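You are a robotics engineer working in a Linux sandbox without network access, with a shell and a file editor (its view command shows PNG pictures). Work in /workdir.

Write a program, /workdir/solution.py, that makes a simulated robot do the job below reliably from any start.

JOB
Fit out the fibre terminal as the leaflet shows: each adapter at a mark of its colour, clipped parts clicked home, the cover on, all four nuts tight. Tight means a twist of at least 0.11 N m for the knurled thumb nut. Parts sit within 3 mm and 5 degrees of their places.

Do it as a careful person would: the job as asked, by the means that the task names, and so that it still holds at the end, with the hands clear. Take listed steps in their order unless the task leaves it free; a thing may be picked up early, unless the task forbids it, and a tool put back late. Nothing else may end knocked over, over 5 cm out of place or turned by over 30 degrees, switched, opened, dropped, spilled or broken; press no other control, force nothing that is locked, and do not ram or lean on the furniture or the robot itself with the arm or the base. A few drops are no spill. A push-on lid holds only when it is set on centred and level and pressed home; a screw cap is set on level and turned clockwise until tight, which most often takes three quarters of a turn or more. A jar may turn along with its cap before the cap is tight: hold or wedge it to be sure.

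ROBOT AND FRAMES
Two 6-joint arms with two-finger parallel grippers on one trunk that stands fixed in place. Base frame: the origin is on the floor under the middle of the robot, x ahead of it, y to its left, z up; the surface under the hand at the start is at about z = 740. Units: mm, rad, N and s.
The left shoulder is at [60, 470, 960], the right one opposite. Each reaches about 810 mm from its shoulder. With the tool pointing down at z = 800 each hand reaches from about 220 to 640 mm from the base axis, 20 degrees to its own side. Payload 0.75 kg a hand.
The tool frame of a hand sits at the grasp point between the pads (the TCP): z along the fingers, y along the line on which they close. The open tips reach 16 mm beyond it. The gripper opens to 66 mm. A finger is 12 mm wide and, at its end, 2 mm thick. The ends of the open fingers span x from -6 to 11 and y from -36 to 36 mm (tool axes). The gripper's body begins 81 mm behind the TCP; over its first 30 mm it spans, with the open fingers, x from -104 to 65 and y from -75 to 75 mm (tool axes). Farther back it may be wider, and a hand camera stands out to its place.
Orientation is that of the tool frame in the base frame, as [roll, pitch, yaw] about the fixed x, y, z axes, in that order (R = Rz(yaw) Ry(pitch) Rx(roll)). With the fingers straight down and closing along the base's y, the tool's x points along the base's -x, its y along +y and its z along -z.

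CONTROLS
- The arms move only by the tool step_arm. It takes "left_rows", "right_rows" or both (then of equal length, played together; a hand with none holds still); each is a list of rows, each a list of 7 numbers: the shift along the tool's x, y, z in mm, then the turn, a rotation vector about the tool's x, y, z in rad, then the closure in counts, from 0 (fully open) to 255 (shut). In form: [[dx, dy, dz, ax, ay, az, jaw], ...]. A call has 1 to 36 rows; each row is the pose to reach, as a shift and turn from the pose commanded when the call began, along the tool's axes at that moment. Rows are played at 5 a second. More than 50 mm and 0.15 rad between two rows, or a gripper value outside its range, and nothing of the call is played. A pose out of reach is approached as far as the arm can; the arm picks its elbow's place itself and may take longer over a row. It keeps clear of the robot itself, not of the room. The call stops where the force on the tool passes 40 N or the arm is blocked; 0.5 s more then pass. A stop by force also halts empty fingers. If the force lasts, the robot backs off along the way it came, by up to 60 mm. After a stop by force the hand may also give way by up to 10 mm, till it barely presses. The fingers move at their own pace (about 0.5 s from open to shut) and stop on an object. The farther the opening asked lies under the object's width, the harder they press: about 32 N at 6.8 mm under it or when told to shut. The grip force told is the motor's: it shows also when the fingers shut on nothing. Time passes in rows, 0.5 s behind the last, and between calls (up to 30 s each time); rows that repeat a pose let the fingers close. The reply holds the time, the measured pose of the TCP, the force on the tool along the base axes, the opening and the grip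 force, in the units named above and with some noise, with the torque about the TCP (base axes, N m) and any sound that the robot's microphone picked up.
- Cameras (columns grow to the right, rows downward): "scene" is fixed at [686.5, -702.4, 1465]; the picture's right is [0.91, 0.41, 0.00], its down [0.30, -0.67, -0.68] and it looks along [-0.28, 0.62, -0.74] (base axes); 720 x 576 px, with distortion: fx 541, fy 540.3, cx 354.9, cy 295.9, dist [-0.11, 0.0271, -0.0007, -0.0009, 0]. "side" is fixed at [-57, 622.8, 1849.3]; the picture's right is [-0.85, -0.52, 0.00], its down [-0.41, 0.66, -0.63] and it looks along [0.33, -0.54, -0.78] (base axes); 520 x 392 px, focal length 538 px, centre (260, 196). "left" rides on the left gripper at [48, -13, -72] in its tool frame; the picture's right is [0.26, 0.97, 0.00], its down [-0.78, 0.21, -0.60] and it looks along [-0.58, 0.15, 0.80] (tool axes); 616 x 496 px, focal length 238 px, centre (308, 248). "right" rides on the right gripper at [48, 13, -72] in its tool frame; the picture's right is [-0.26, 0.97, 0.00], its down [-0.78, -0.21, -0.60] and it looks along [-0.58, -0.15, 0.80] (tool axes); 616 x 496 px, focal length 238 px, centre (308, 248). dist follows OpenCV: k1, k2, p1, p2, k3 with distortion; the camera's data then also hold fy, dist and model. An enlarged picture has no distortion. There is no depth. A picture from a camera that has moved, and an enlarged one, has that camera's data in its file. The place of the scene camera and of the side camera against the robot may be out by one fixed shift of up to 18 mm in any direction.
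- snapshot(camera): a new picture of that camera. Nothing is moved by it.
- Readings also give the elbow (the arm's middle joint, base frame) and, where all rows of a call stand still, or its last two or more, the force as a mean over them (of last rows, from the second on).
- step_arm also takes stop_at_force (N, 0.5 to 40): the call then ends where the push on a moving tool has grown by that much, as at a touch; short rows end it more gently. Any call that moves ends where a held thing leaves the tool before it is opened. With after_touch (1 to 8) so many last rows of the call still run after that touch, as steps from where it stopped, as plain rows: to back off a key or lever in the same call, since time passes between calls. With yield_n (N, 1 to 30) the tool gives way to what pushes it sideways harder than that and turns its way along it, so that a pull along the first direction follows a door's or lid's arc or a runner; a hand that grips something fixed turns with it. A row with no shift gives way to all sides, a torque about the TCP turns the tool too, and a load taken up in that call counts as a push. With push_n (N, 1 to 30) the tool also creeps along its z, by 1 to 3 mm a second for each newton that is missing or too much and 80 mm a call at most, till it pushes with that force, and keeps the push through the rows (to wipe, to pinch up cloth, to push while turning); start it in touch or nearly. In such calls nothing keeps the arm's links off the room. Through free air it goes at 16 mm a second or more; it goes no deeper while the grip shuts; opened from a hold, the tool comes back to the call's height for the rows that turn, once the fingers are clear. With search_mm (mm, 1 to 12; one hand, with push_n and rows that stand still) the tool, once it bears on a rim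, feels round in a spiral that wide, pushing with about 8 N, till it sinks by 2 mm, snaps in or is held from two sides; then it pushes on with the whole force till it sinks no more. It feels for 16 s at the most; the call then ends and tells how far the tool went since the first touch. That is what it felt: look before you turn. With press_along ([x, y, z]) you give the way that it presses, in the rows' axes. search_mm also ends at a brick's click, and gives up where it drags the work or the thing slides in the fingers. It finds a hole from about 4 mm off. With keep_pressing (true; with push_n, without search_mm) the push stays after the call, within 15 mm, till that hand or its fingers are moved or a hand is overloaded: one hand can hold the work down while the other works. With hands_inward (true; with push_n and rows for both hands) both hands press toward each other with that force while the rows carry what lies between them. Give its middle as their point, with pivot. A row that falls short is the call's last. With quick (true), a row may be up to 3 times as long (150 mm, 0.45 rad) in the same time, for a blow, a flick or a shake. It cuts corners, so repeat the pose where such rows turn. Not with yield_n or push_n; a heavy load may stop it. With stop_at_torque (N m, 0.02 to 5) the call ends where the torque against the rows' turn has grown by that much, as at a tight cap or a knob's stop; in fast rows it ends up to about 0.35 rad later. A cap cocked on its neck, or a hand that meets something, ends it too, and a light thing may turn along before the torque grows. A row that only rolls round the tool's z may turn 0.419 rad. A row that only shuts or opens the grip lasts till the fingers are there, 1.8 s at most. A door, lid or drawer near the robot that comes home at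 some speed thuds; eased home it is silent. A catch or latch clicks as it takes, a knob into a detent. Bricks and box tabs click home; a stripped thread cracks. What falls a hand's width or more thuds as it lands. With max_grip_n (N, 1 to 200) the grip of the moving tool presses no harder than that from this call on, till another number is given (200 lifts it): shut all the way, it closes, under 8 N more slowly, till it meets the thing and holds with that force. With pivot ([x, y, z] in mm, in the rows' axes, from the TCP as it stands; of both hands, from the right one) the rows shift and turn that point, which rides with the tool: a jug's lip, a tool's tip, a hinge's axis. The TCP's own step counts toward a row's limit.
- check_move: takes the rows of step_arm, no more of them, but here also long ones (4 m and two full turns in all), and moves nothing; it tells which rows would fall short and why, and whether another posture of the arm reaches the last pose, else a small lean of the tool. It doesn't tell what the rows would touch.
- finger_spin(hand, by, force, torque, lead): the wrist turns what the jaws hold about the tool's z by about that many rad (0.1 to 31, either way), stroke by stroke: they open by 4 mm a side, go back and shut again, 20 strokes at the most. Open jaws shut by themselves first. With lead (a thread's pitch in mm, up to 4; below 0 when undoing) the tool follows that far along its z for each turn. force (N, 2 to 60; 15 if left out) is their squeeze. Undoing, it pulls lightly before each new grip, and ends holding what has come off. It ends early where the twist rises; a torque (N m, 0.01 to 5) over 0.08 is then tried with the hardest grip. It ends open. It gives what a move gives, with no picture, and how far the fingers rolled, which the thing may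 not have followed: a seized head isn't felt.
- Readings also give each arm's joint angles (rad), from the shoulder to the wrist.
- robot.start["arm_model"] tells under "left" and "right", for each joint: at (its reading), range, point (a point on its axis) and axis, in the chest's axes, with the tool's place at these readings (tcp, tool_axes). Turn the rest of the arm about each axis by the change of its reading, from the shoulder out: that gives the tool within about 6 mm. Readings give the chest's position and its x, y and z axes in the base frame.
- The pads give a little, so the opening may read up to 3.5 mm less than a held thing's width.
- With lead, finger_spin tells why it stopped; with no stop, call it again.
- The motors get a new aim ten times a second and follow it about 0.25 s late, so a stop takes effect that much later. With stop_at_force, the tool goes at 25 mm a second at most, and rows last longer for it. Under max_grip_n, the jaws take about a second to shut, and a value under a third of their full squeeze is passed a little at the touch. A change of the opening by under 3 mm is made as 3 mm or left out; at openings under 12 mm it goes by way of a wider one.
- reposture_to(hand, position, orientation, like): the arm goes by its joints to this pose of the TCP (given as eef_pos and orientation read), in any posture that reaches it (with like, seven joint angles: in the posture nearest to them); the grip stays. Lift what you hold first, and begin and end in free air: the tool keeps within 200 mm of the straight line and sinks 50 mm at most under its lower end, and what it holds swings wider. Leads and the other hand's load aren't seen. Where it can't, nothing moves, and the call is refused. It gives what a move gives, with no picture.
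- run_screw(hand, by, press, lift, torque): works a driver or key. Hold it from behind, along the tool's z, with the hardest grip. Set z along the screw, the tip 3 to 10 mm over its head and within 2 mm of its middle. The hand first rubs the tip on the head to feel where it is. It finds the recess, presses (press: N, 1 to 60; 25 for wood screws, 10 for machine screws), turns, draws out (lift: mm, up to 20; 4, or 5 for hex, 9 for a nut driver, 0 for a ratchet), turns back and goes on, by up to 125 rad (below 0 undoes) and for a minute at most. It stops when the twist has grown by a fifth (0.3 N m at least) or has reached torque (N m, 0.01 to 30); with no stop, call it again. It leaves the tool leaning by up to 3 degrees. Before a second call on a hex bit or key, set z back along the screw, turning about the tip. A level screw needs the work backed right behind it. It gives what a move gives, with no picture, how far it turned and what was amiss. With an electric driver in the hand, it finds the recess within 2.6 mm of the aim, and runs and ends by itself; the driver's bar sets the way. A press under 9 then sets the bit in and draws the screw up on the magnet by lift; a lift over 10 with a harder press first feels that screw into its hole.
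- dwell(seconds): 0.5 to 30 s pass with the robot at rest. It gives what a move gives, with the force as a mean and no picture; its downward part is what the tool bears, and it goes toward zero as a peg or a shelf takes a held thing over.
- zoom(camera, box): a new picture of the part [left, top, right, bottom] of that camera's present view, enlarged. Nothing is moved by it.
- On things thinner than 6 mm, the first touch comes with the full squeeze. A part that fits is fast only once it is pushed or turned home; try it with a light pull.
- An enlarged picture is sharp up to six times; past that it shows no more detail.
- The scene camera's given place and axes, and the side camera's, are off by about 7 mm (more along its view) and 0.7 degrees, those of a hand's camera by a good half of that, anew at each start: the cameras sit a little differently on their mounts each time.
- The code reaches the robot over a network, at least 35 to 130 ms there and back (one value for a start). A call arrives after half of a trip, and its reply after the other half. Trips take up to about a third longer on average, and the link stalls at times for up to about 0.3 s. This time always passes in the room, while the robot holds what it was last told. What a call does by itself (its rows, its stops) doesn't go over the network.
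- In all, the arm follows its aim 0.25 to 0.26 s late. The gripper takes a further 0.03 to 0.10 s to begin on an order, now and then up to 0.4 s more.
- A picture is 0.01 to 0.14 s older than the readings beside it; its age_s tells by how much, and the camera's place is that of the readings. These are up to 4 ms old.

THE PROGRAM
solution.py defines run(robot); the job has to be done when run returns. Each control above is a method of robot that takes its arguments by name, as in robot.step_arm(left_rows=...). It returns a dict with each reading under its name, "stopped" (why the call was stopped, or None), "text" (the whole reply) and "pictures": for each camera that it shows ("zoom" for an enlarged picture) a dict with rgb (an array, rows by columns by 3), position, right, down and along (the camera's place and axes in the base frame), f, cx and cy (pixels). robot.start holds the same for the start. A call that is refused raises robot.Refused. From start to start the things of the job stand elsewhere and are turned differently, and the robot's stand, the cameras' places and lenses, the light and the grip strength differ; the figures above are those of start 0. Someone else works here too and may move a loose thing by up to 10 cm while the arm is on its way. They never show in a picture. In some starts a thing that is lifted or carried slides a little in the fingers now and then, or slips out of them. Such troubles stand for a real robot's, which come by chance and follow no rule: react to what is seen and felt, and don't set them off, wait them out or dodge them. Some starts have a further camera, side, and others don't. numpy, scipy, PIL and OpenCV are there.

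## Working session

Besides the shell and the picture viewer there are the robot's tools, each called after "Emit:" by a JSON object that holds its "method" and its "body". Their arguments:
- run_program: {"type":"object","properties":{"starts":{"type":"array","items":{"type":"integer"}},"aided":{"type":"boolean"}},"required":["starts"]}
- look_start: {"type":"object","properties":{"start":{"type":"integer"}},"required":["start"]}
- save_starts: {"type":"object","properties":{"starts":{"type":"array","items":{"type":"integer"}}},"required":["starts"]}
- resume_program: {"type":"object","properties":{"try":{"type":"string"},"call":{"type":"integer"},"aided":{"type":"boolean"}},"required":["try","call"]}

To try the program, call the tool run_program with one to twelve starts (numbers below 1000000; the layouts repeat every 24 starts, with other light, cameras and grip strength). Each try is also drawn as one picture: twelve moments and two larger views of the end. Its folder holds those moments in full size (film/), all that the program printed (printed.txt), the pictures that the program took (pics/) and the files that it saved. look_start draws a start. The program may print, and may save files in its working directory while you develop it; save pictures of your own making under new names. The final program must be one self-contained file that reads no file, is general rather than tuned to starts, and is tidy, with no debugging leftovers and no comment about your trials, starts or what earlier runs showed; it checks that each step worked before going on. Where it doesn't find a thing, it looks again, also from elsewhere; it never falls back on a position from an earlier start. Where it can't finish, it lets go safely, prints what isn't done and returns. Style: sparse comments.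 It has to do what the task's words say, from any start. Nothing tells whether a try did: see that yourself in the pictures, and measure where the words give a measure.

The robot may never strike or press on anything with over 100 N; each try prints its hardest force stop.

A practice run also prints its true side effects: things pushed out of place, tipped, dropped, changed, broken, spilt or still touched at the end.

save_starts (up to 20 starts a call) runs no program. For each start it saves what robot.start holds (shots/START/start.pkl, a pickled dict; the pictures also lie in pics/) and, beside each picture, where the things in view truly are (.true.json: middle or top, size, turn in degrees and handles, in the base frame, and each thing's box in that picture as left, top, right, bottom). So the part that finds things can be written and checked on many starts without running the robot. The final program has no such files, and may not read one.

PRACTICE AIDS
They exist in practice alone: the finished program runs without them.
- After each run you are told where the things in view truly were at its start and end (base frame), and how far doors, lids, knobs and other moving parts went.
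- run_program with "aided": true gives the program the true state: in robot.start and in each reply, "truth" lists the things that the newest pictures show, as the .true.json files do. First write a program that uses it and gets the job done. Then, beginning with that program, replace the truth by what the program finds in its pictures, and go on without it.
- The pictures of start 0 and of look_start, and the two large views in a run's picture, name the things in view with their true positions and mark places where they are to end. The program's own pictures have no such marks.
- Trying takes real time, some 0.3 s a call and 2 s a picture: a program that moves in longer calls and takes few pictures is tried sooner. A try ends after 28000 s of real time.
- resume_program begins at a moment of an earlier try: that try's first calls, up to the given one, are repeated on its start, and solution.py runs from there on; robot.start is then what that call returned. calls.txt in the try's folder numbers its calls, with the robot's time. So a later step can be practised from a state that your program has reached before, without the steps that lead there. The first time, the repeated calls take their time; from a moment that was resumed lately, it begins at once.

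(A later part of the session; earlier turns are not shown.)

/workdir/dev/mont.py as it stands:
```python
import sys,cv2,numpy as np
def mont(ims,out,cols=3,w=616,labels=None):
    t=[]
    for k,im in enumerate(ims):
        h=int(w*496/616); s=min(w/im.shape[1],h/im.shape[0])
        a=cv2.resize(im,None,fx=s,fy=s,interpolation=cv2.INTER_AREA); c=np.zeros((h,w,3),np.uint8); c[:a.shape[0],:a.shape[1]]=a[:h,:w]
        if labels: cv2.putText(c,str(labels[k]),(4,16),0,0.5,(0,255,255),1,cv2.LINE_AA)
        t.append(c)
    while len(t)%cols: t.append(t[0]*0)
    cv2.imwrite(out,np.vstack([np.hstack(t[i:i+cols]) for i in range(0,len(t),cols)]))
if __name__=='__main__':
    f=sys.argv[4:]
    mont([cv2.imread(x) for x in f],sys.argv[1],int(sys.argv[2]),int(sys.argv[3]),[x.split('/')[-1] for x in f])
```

Emit:
{"method": "run_program", "body": {"starts": [3]}}

```text
start 3: the program ran to its end; ended at 140 s after 143 calls; force stops 0; side effects: none; picture: runs/005_start3/film.png
truly, at the start (base frame, mm): terminal shell middle [461.0, -176.0, 764.0], turned -91.0 degrees; cable clamp middle [581.0, 45.0, 744.0], turned 78.0 degrees; splice deck middle [483.0, 61.0, 745.0], turned 96.0 degrees; clear terminal cover middle [486.0, -431.0, 757.0], turned 173.0 degrees; blue adapter middle [410.0, -3.0, 745.0], turned -74.0 degrees; blue adapter middle [294.0, -266.0, 745.0], turned 46.0 degrees; green adapter middle [295.0, -133.0, 745.0], turned -126.0 degrees; green adapter middle [313.0, -457.0, 745.0], turned -3.0 degrees; blue adapter middle [278.0, -199.0, 745.0], turned -1.0 degrees; green adapter middle [344.0, -241.0, 745.0], turned 29.0 degrees; cable grommet middle [591.0, -125.0, 746.0], turned 147.0 degrees; cable grommet middle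 [324.0, -354.0, 746.0], turned 104.0 degrees; fibre spool middle [305.0, 98.0, 748.0], turned 164.0 degrees; fibre spool middle [385.0, 131.0, 748.0], turned 42.0 degrees; splitter module middle [326.0, -12.0, 746.0], turned -2.0 degrees; knurled thumb nut middle [620.0, -187.0, 747.0], turned 167.0 degrees
truly, at the end (base frame, mm): terminal shell middle [461.0, -176.0, 764.0], turned -91.0 degrees; cable clamp middle [581.0, 45.0, 744.0], turned 78.0 degrees; splice deck middle [483.0, 61.0, 745.0], turned 96.0 degrees; clear terminal cover middle [486.0, -431.0, 757.0], turned 173.0 degrees; blue adapter middle [410.0, -3.0, 745.0], turned -74.0 degrees; blue adapter middle [294.0, -266.0, 745.0], turned 46.0 degrees; green adapter middle [295.0, -133.0, 745.0], turned -126.0 degrees; green adapter middle [313.0, -457.0, 745.0], turned -3.0 degrees; blue adapter middle [278.0, -199.0, 745.0], turned -1.0 degrees; green adapter middle [344.0, -241.0, 745.0], turned 29.0 degrees; cable grommet middle [591.0, -125.0, 746.0], turned 147.0 degrees; cable grommet middle [324.0, -354.0, 746.0], turned 104.0 degrees; fibre spool middle [305.0, 98.0, 748.0], turned 164.0 degrees; fibre spool middle [385.0, 131.0, 748.0], turned 42.0 degrees; splitter module middle [326.0, -12.0, 746.0], turned -2.0 degrees; knurled thumb nut middle [620.0, -187.0, 747.0], turned 167.0 degrees
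] [-0.5 -0.2 -0.4] F [-7.0, -10.9, 2.2] op 66.0 None []
snap 0.8502938747406006
zoom 0.5382678508758545
splitter right t 104.9 real 1.06 cmd [331.4  -3.6 805. ] err [ 3.6 -4.8 -2.2] [-0.8 -0.3 -0.7] F [-4.9, -8.7, 2.4] op 66.0 None []
snap 1.177570104598999
zoom 0.4531118869781494
splitter right t 107.8 real 1.11 cmd [320.1  -3.9 805. ] err [  4.2  -5.6 -11.4] [-1.3 -0.1 -0.5] F [6.0, 10.3, -3.3] op 66.0 None []
snap 0.703596830368042
zoom 0.5119419097900391
 right t 111.8 real 1.57 cmd [ 330. -300.  950.] err [ 1.5  2.  -1.8] [-0.4 -0.1  1. ] F [7.5, 4.0, 0.2] op 66.0 None []
spool left t 114.2 real 1.62 cmd [395. 131. 810.] err [0.2 1.5 3.5] [-0.5  0.2  0. ] F [-6.7, 7.1, 1.6] op 66.0 None []
snap 0.8202288150787354
zoom 0.5493371486663818
spool left t 117.4 real 1.24 cmd [385.7 121.  810. ] err [2.1 0.9 4. ] [-0.6 -0.1  0.7] F [-4.2, 4.7, 1.9] op 66.0 None []
snap 0.8271100521087646
zoom 0.5409507751464844
deck left t 119.3 real 0.69 cmd [470.7  60.  810. ] err [-1.5 -2.   2. ] [-0.3  0.1  0. ] F [-13.9, 13.1, 1.8] op 66.0 None []
snap 1.0095224380493164
zoom 0.4987940788269043
deck left t 122.5 real 1.22 cmd [480.  70. 810.] err [-1.7 -2.7  1.3] [ 0.   0.2 -0.6] F [-11.4, 11.1, 0.8] op 66.0 None []
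snap 0.7825686931610107
zoom 0.5562236309051514
deck left t 124.8 real 0.84 cmd [477.   77.2 810. ] err [ -3.4  -1.3 -10.6] [ 0.5  1.1 -0.5] F [13.5, -12.4, -3.9] op 66.0 None []
snap 0.6555576324462891
zoom 0.5683498382568359
holder left t 126.4 real 0.62 cmd [412.   69.2 810. ] err [-0.4  0.8 -8.3] [ 0.4  0.8 -0.1] F [9.4, -11.2, -3.2] op 66.0 None []
snap 0.9166791439056396
zoom 0.4624814987182617
holder left t 129.2 real 1.01 cmd [414.2  58.1 810. ] err [1.1 1.7 3.6] [-0.2 -0.   0.8] F [-9.0, 10.6, 1.2] op 66.0 None []
snap 0.7067625522613525
zoom 0.43451952934265137
holder left t 132.1 real 1.08 cmd [404.7  52.  810. ] err [2.3 1.4 0.6] [-0.1  0.2  0.3] F [-2.0, 3.1, -0.2] op 66.0 None []
snap 0.8055875301361084
zoom 0.4779047966003418
holder left t 133.7 real 0.65 cmd [334.7  40.  810. ] err [ 0.3  1.  -7.1] [ 0.6  0.6 -0.3] F [8.0, -11.5, -4.4] op 66.0 None []
snap 0.9100799560546875
zoom 0.4662954807281494
holder left t 137.1 real 1.28 cmd [345.  50. 810.] err [-3.   1.4 -6.6] [ 0.9  0.6 -0.7] F [-0.3, 1.0, -3.4] op 66.0 None []
snap 0.7751603126525879
zoom 0.5105221271514893
clamp left t 139.4 real 0.86 cmd [548.3  94.4 810. ] err [-19.8  -4.8   2.2] [-0.4  0.   3.9] F [-9.2, 6.6, 1.3] op 66.0 None []
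snap 0.7114248275756836
zoom 0.5439918041229248
```

```bash
cd /workdir; Z=($(ls runs/005_start3/pics/*_zoom.png)); echo ${#Z[@]}; python3 dev/mont.py /tmp/m.png 4 480 ${Z[@]:0:16}; python3 dev/mont.py /tmp/m2.png 4 480 ${Z[@]:16:16};  python3 dev/mont.py /tmp/m3.png 4 480 ${Z[@]:32:16}
```

```text
47
```

View /tmp/m.png

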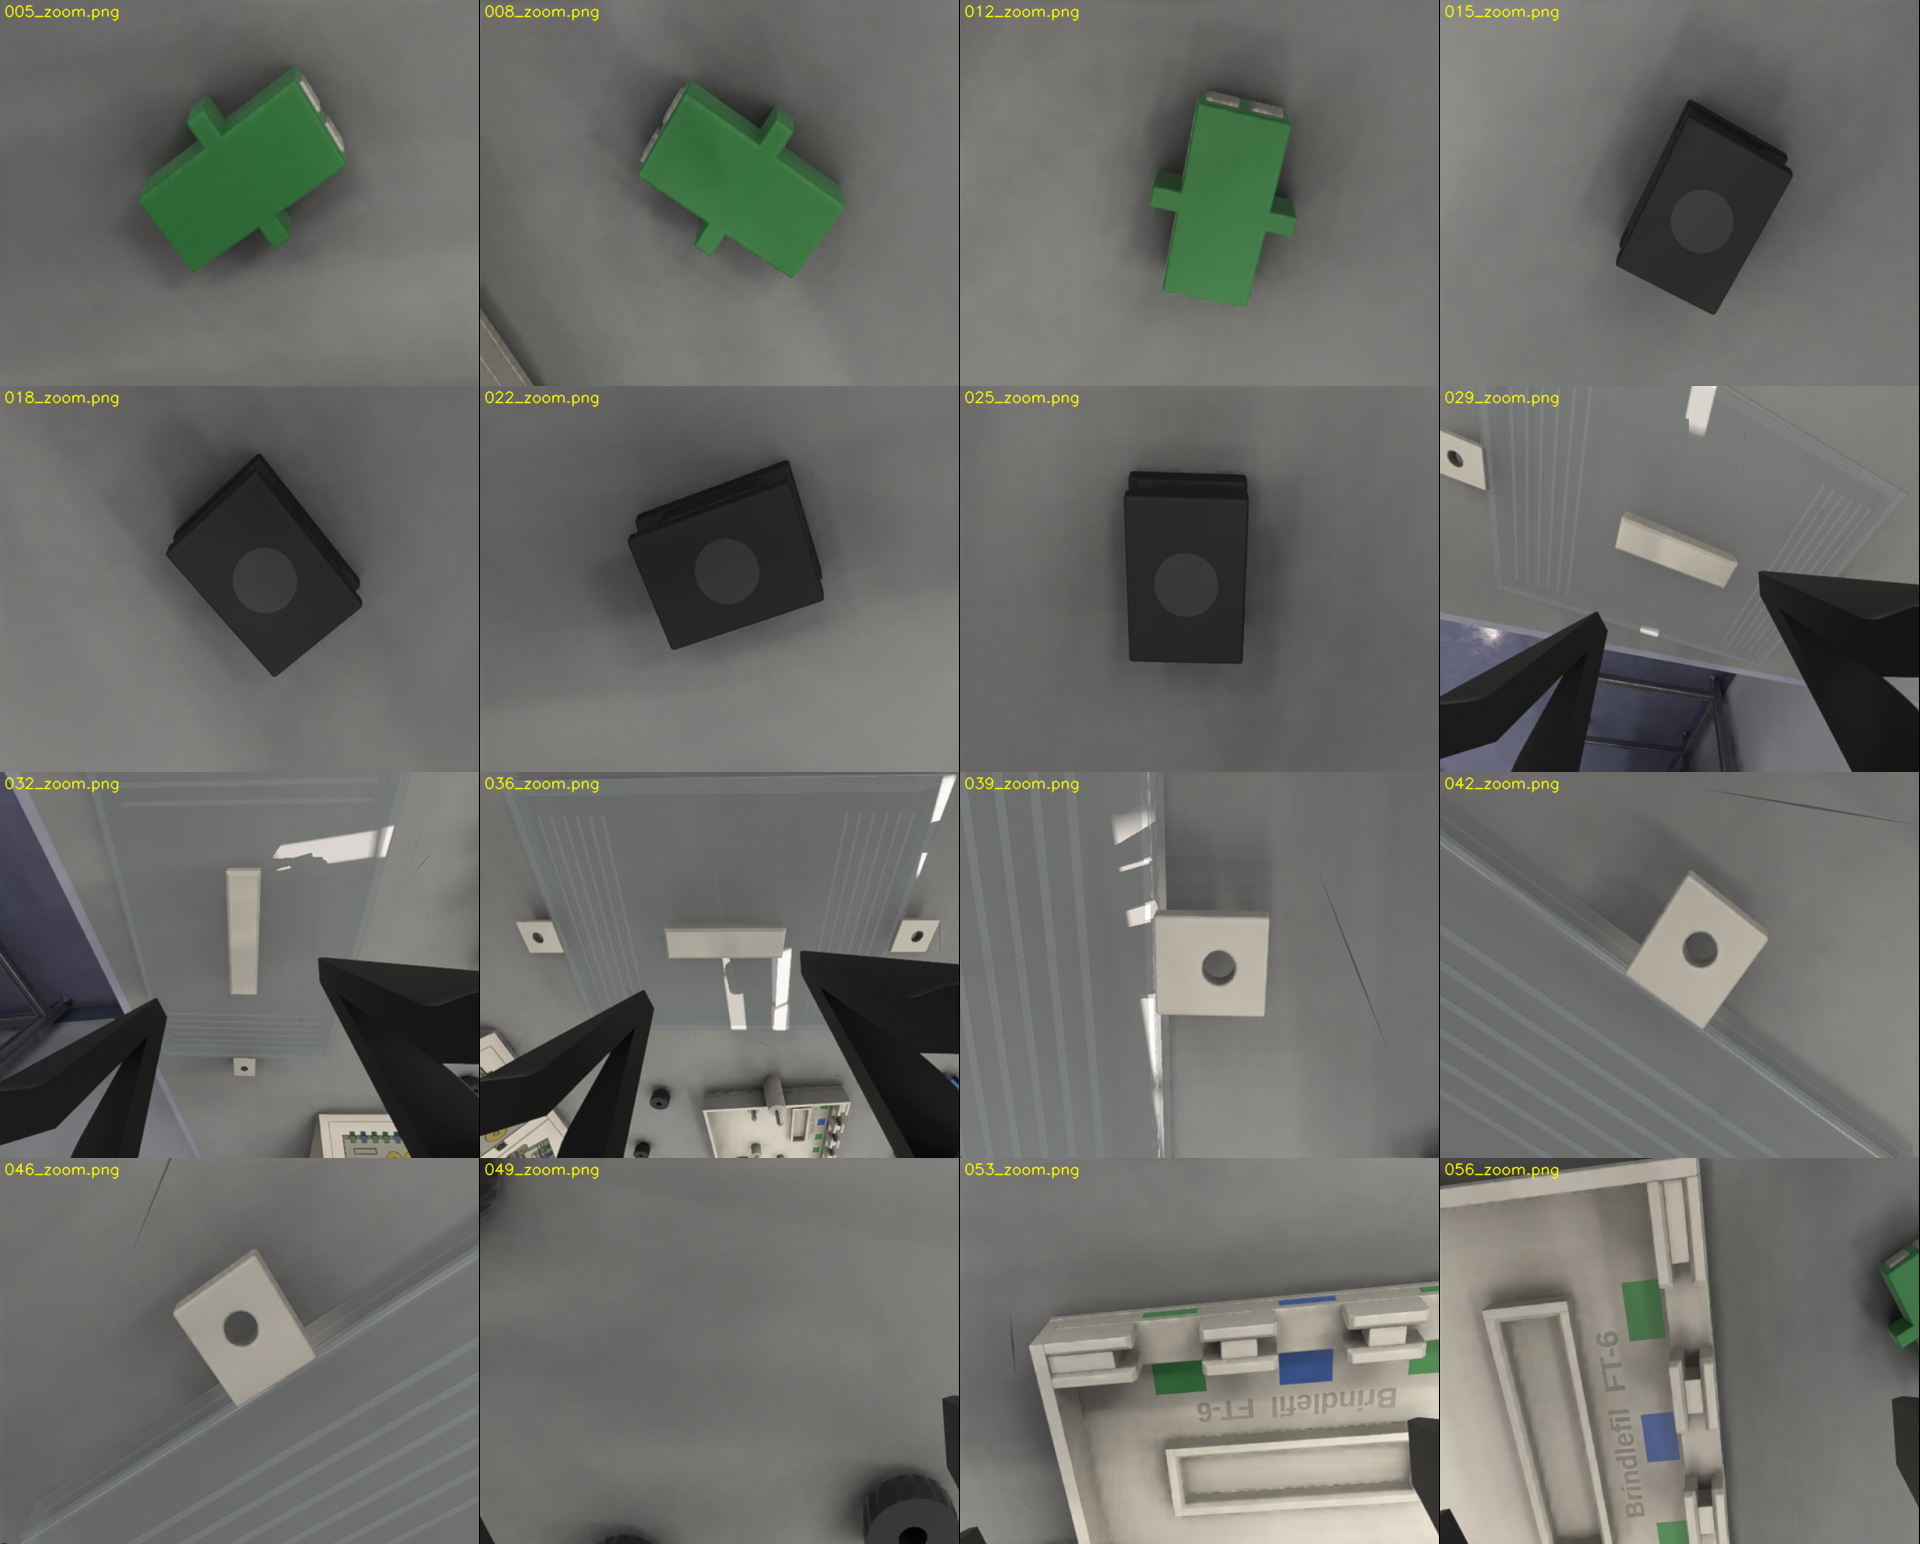

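View /tmp/m2.png

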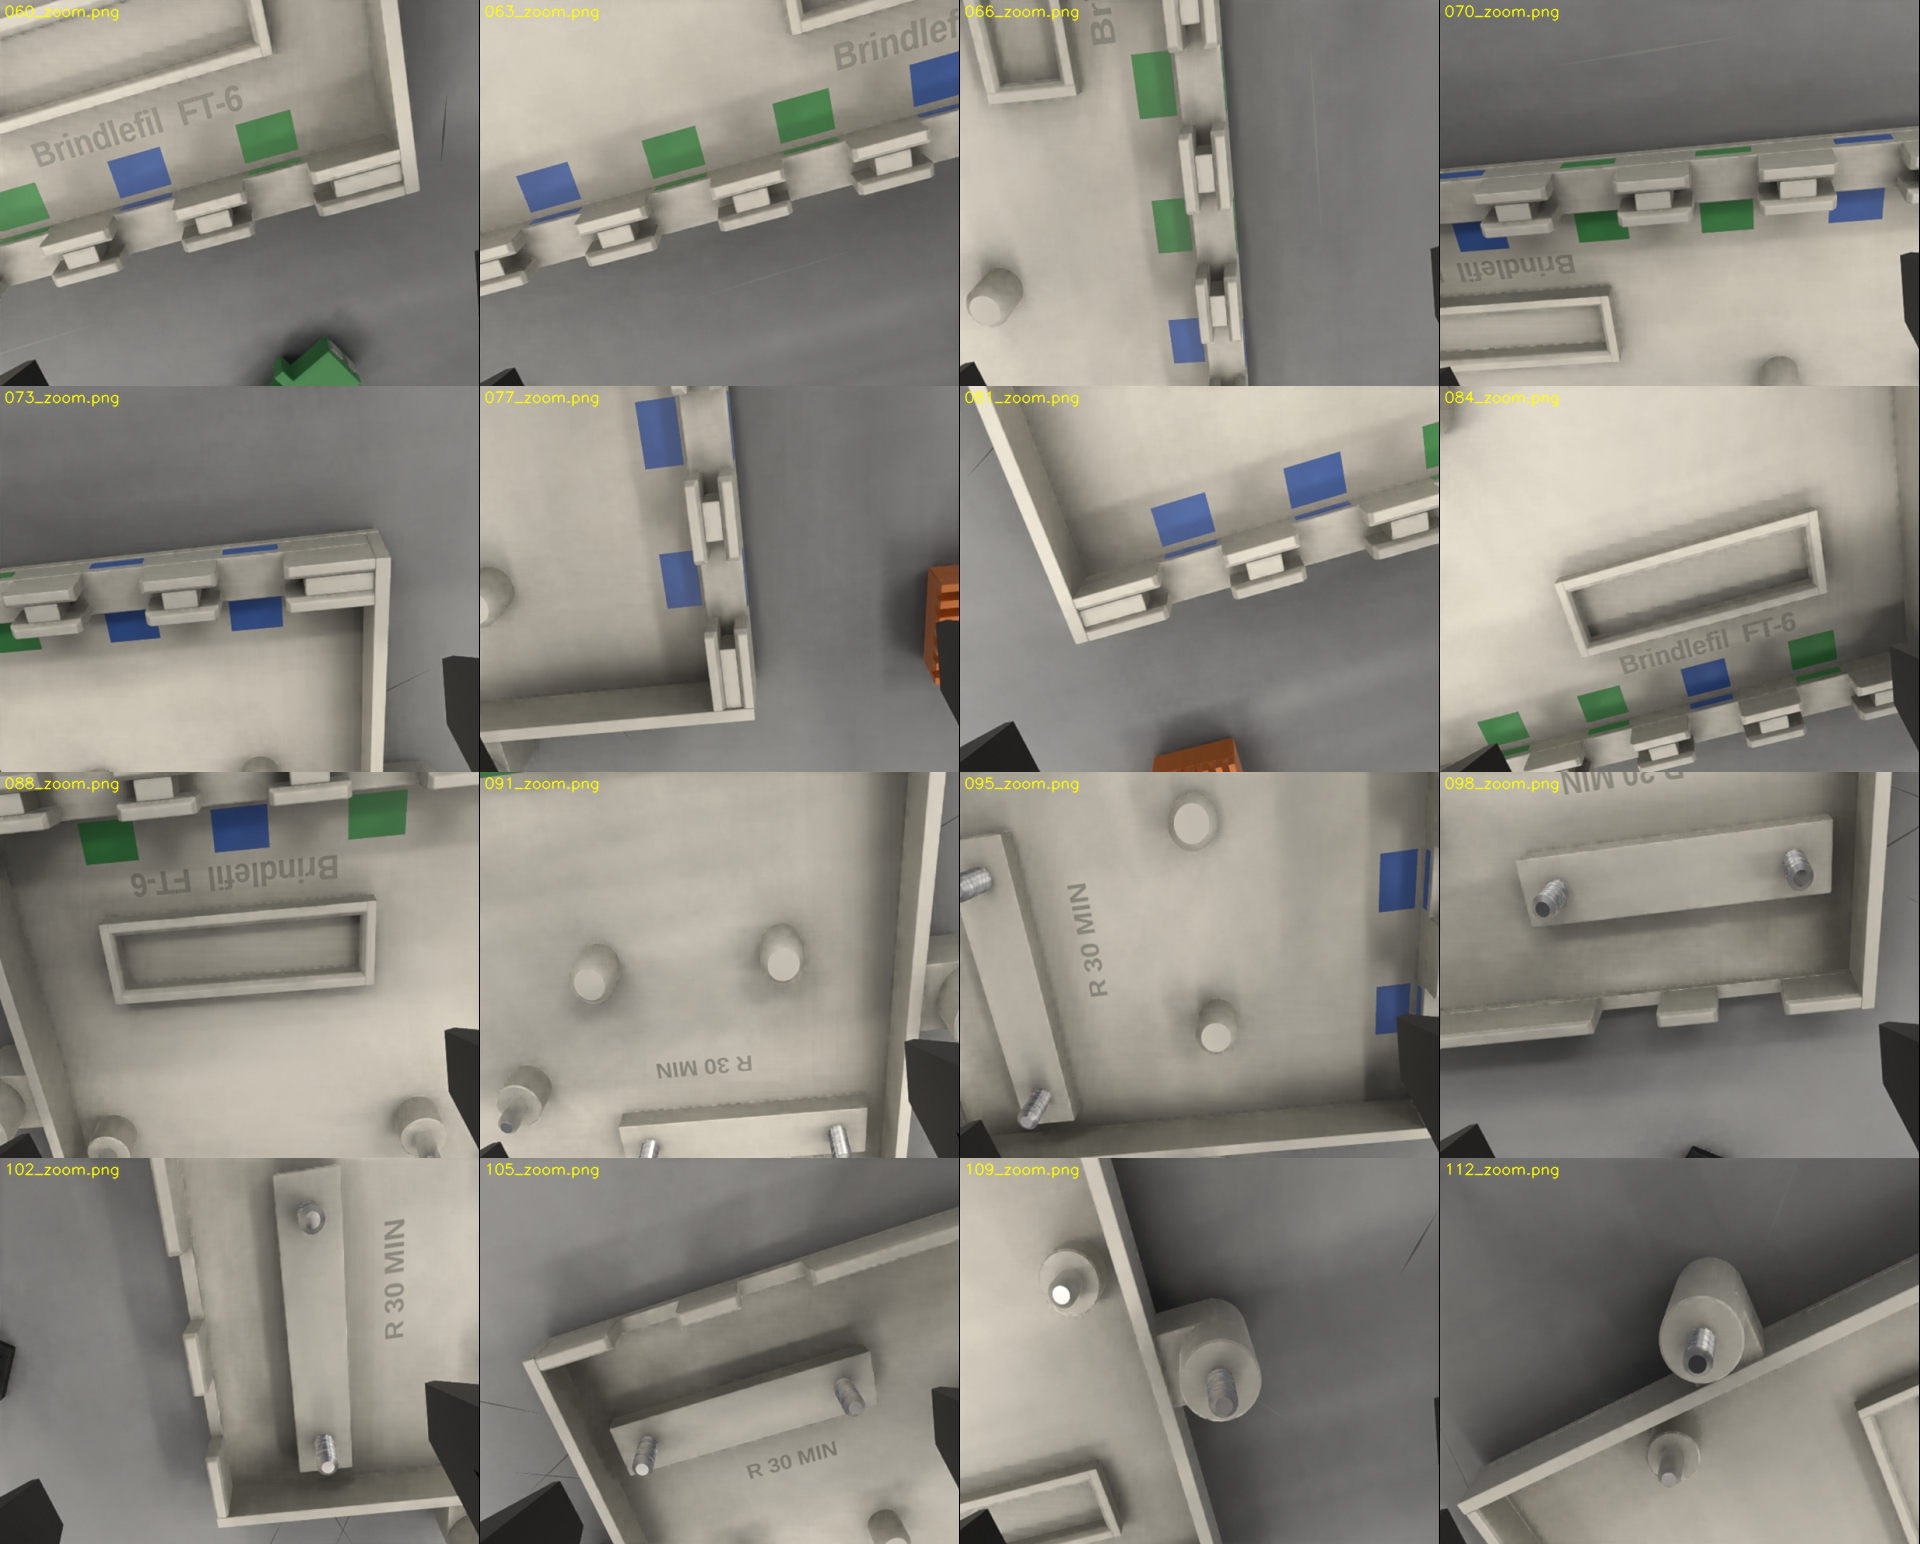

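View /tmp/m3.png

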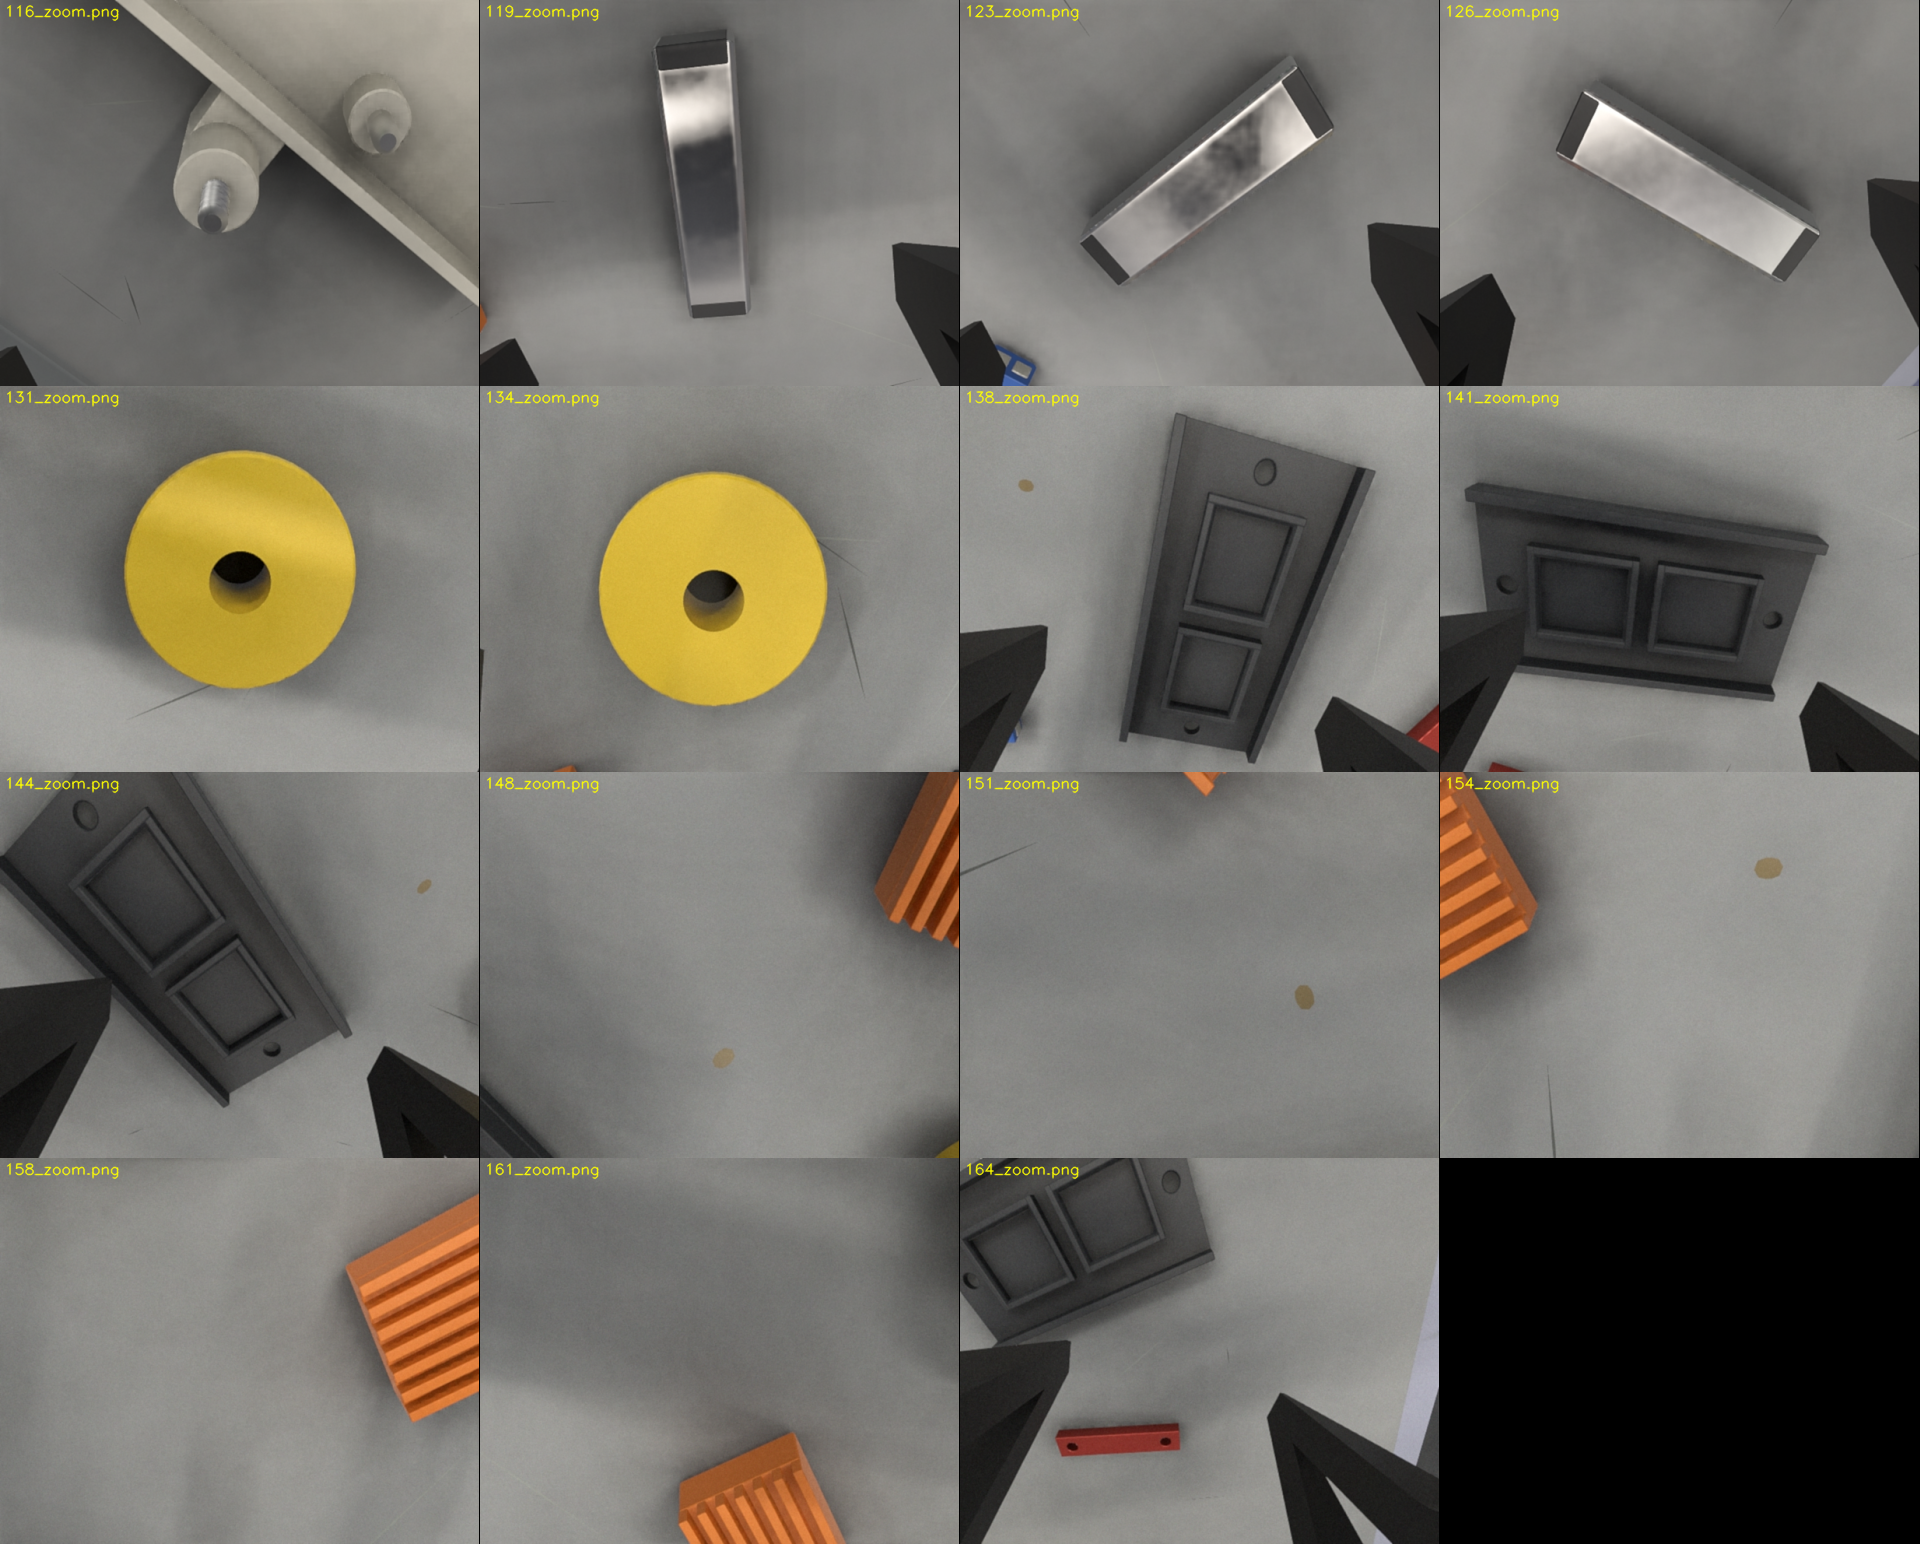

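```bash
cd /workdir
cat > /tmp/a.py <<'E'
import json,numpy as np
np.set_printoptions(suppress=True,precision=1)
j=json.load(open('/workdir/runs/002_start0/pics/007_zoom.json')); j={k:np.array(v) for k,v in j.items()}
def bp(u,v,z):
    d=j['along']+(u-j['cx'])/j['f']*j['right']+(v-j['cy'])/j['f']*j['down']; return j['position']+d*(740+z-j['position'][2])/d[2]
def height(b,t,z0=0):
    B=bp(*b,z0); zs=np.arange(0,60,.1); return zs[np.argmin([np.linalg.norm(bp(*t,z)[:2]-B[:2]) for z in zs])]
print(height((430,529),(429,498)),height((121,429),(119,395)))
H=21
c=np.array([bp(*p,H) for p in [(321,82),(597,159),(429,498),(119,395)]]); o=c.mean(0); o[2]=740
X=(c[0]+c[1]-c[2]-c[3]); X/=np.linalg.norm(X); Y=np.cross([0,0,1],X); M=np.array([X,Y,[0,0,1]])
print((c-o)@M.T)
for n,p,z in [('stud',(465,63),48),('stud',(254,427),48),('post',(464,82),34),('post',(256,448),34),('spool',(366,328),16),('spool',(324,405),16),('pin',(327,250),26),('pin',(404,118),26),('boss',(327,269),14),('cstud',(257,290),26),('cstud',(201,380),26),('crad',(479,184),8),('crad',(516,192),8),('crad',(465,291),8),('crad',(426,281),8),('bar',(281,306),9),('bar',(257,298),9),('mark',(541,216),2.5),('mark',(518,262),2.5),('mark',(494,310),2.5),('mark',(470,358),2.5),('mark',(446,408),2.5),('mark',(420,461),2.5),('notch',(192,285),21),('notch',(173,313),21),('notch',(160,334),21),('notch',(139,364),21)]:
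    print(n,(bp(*p,z)-o)@M.T)
E
python3 /tmp/a.py
```

```text
20.8 22.0
[[ 98.3  66.8  21. ]
 [ 99.2 -66.8  21. ]
 [-98.8 -67.5  21. ]
 [-98.7  67.5  21. ]]
stud [108.   -0.1  48. ]
stud [-111.1   -0.3   48. ]
post [110.2   1.1  34. ]
post [-110.6    0.    34. ]
spool [-25.2  -9.   16. ]
spool [-68.9  -9.3  16. ]
pin [ 0.5 19.9 26. ]
pin [86.3 20.5 26. ]
boss [ 0.3 20.3 14. ]
cstud [-30.9  37.8  26. ]
cstud [-82.8  38.2  26. ]
crad [ 76.9 -19.5   8. ]
crad [ 78.5 -36.6   8. ]
crad [ 15.7 -37.1   8. ]
crad [ 14.7 -19.5   8. ]
bar [-22.3  31.8   9. ]
bar [-22.   43.2   9. ]
mark [ 73.9 -50.4   2.5]
mark [ 44.4 -50.6   2.5]
mark [ 14.8 -50.8   2.5]
mark [-13.6 -51.1   2.5]
mark [-42.  -51.7   2.5]
mark [-71.  -52.1   2.5]
notch [-34.9  66.5  21. ]
notch [-51.7  66.9  21. ]
notch [-63.9  66.7  21. ]
notch [-81.4  67.4  21. ]
```

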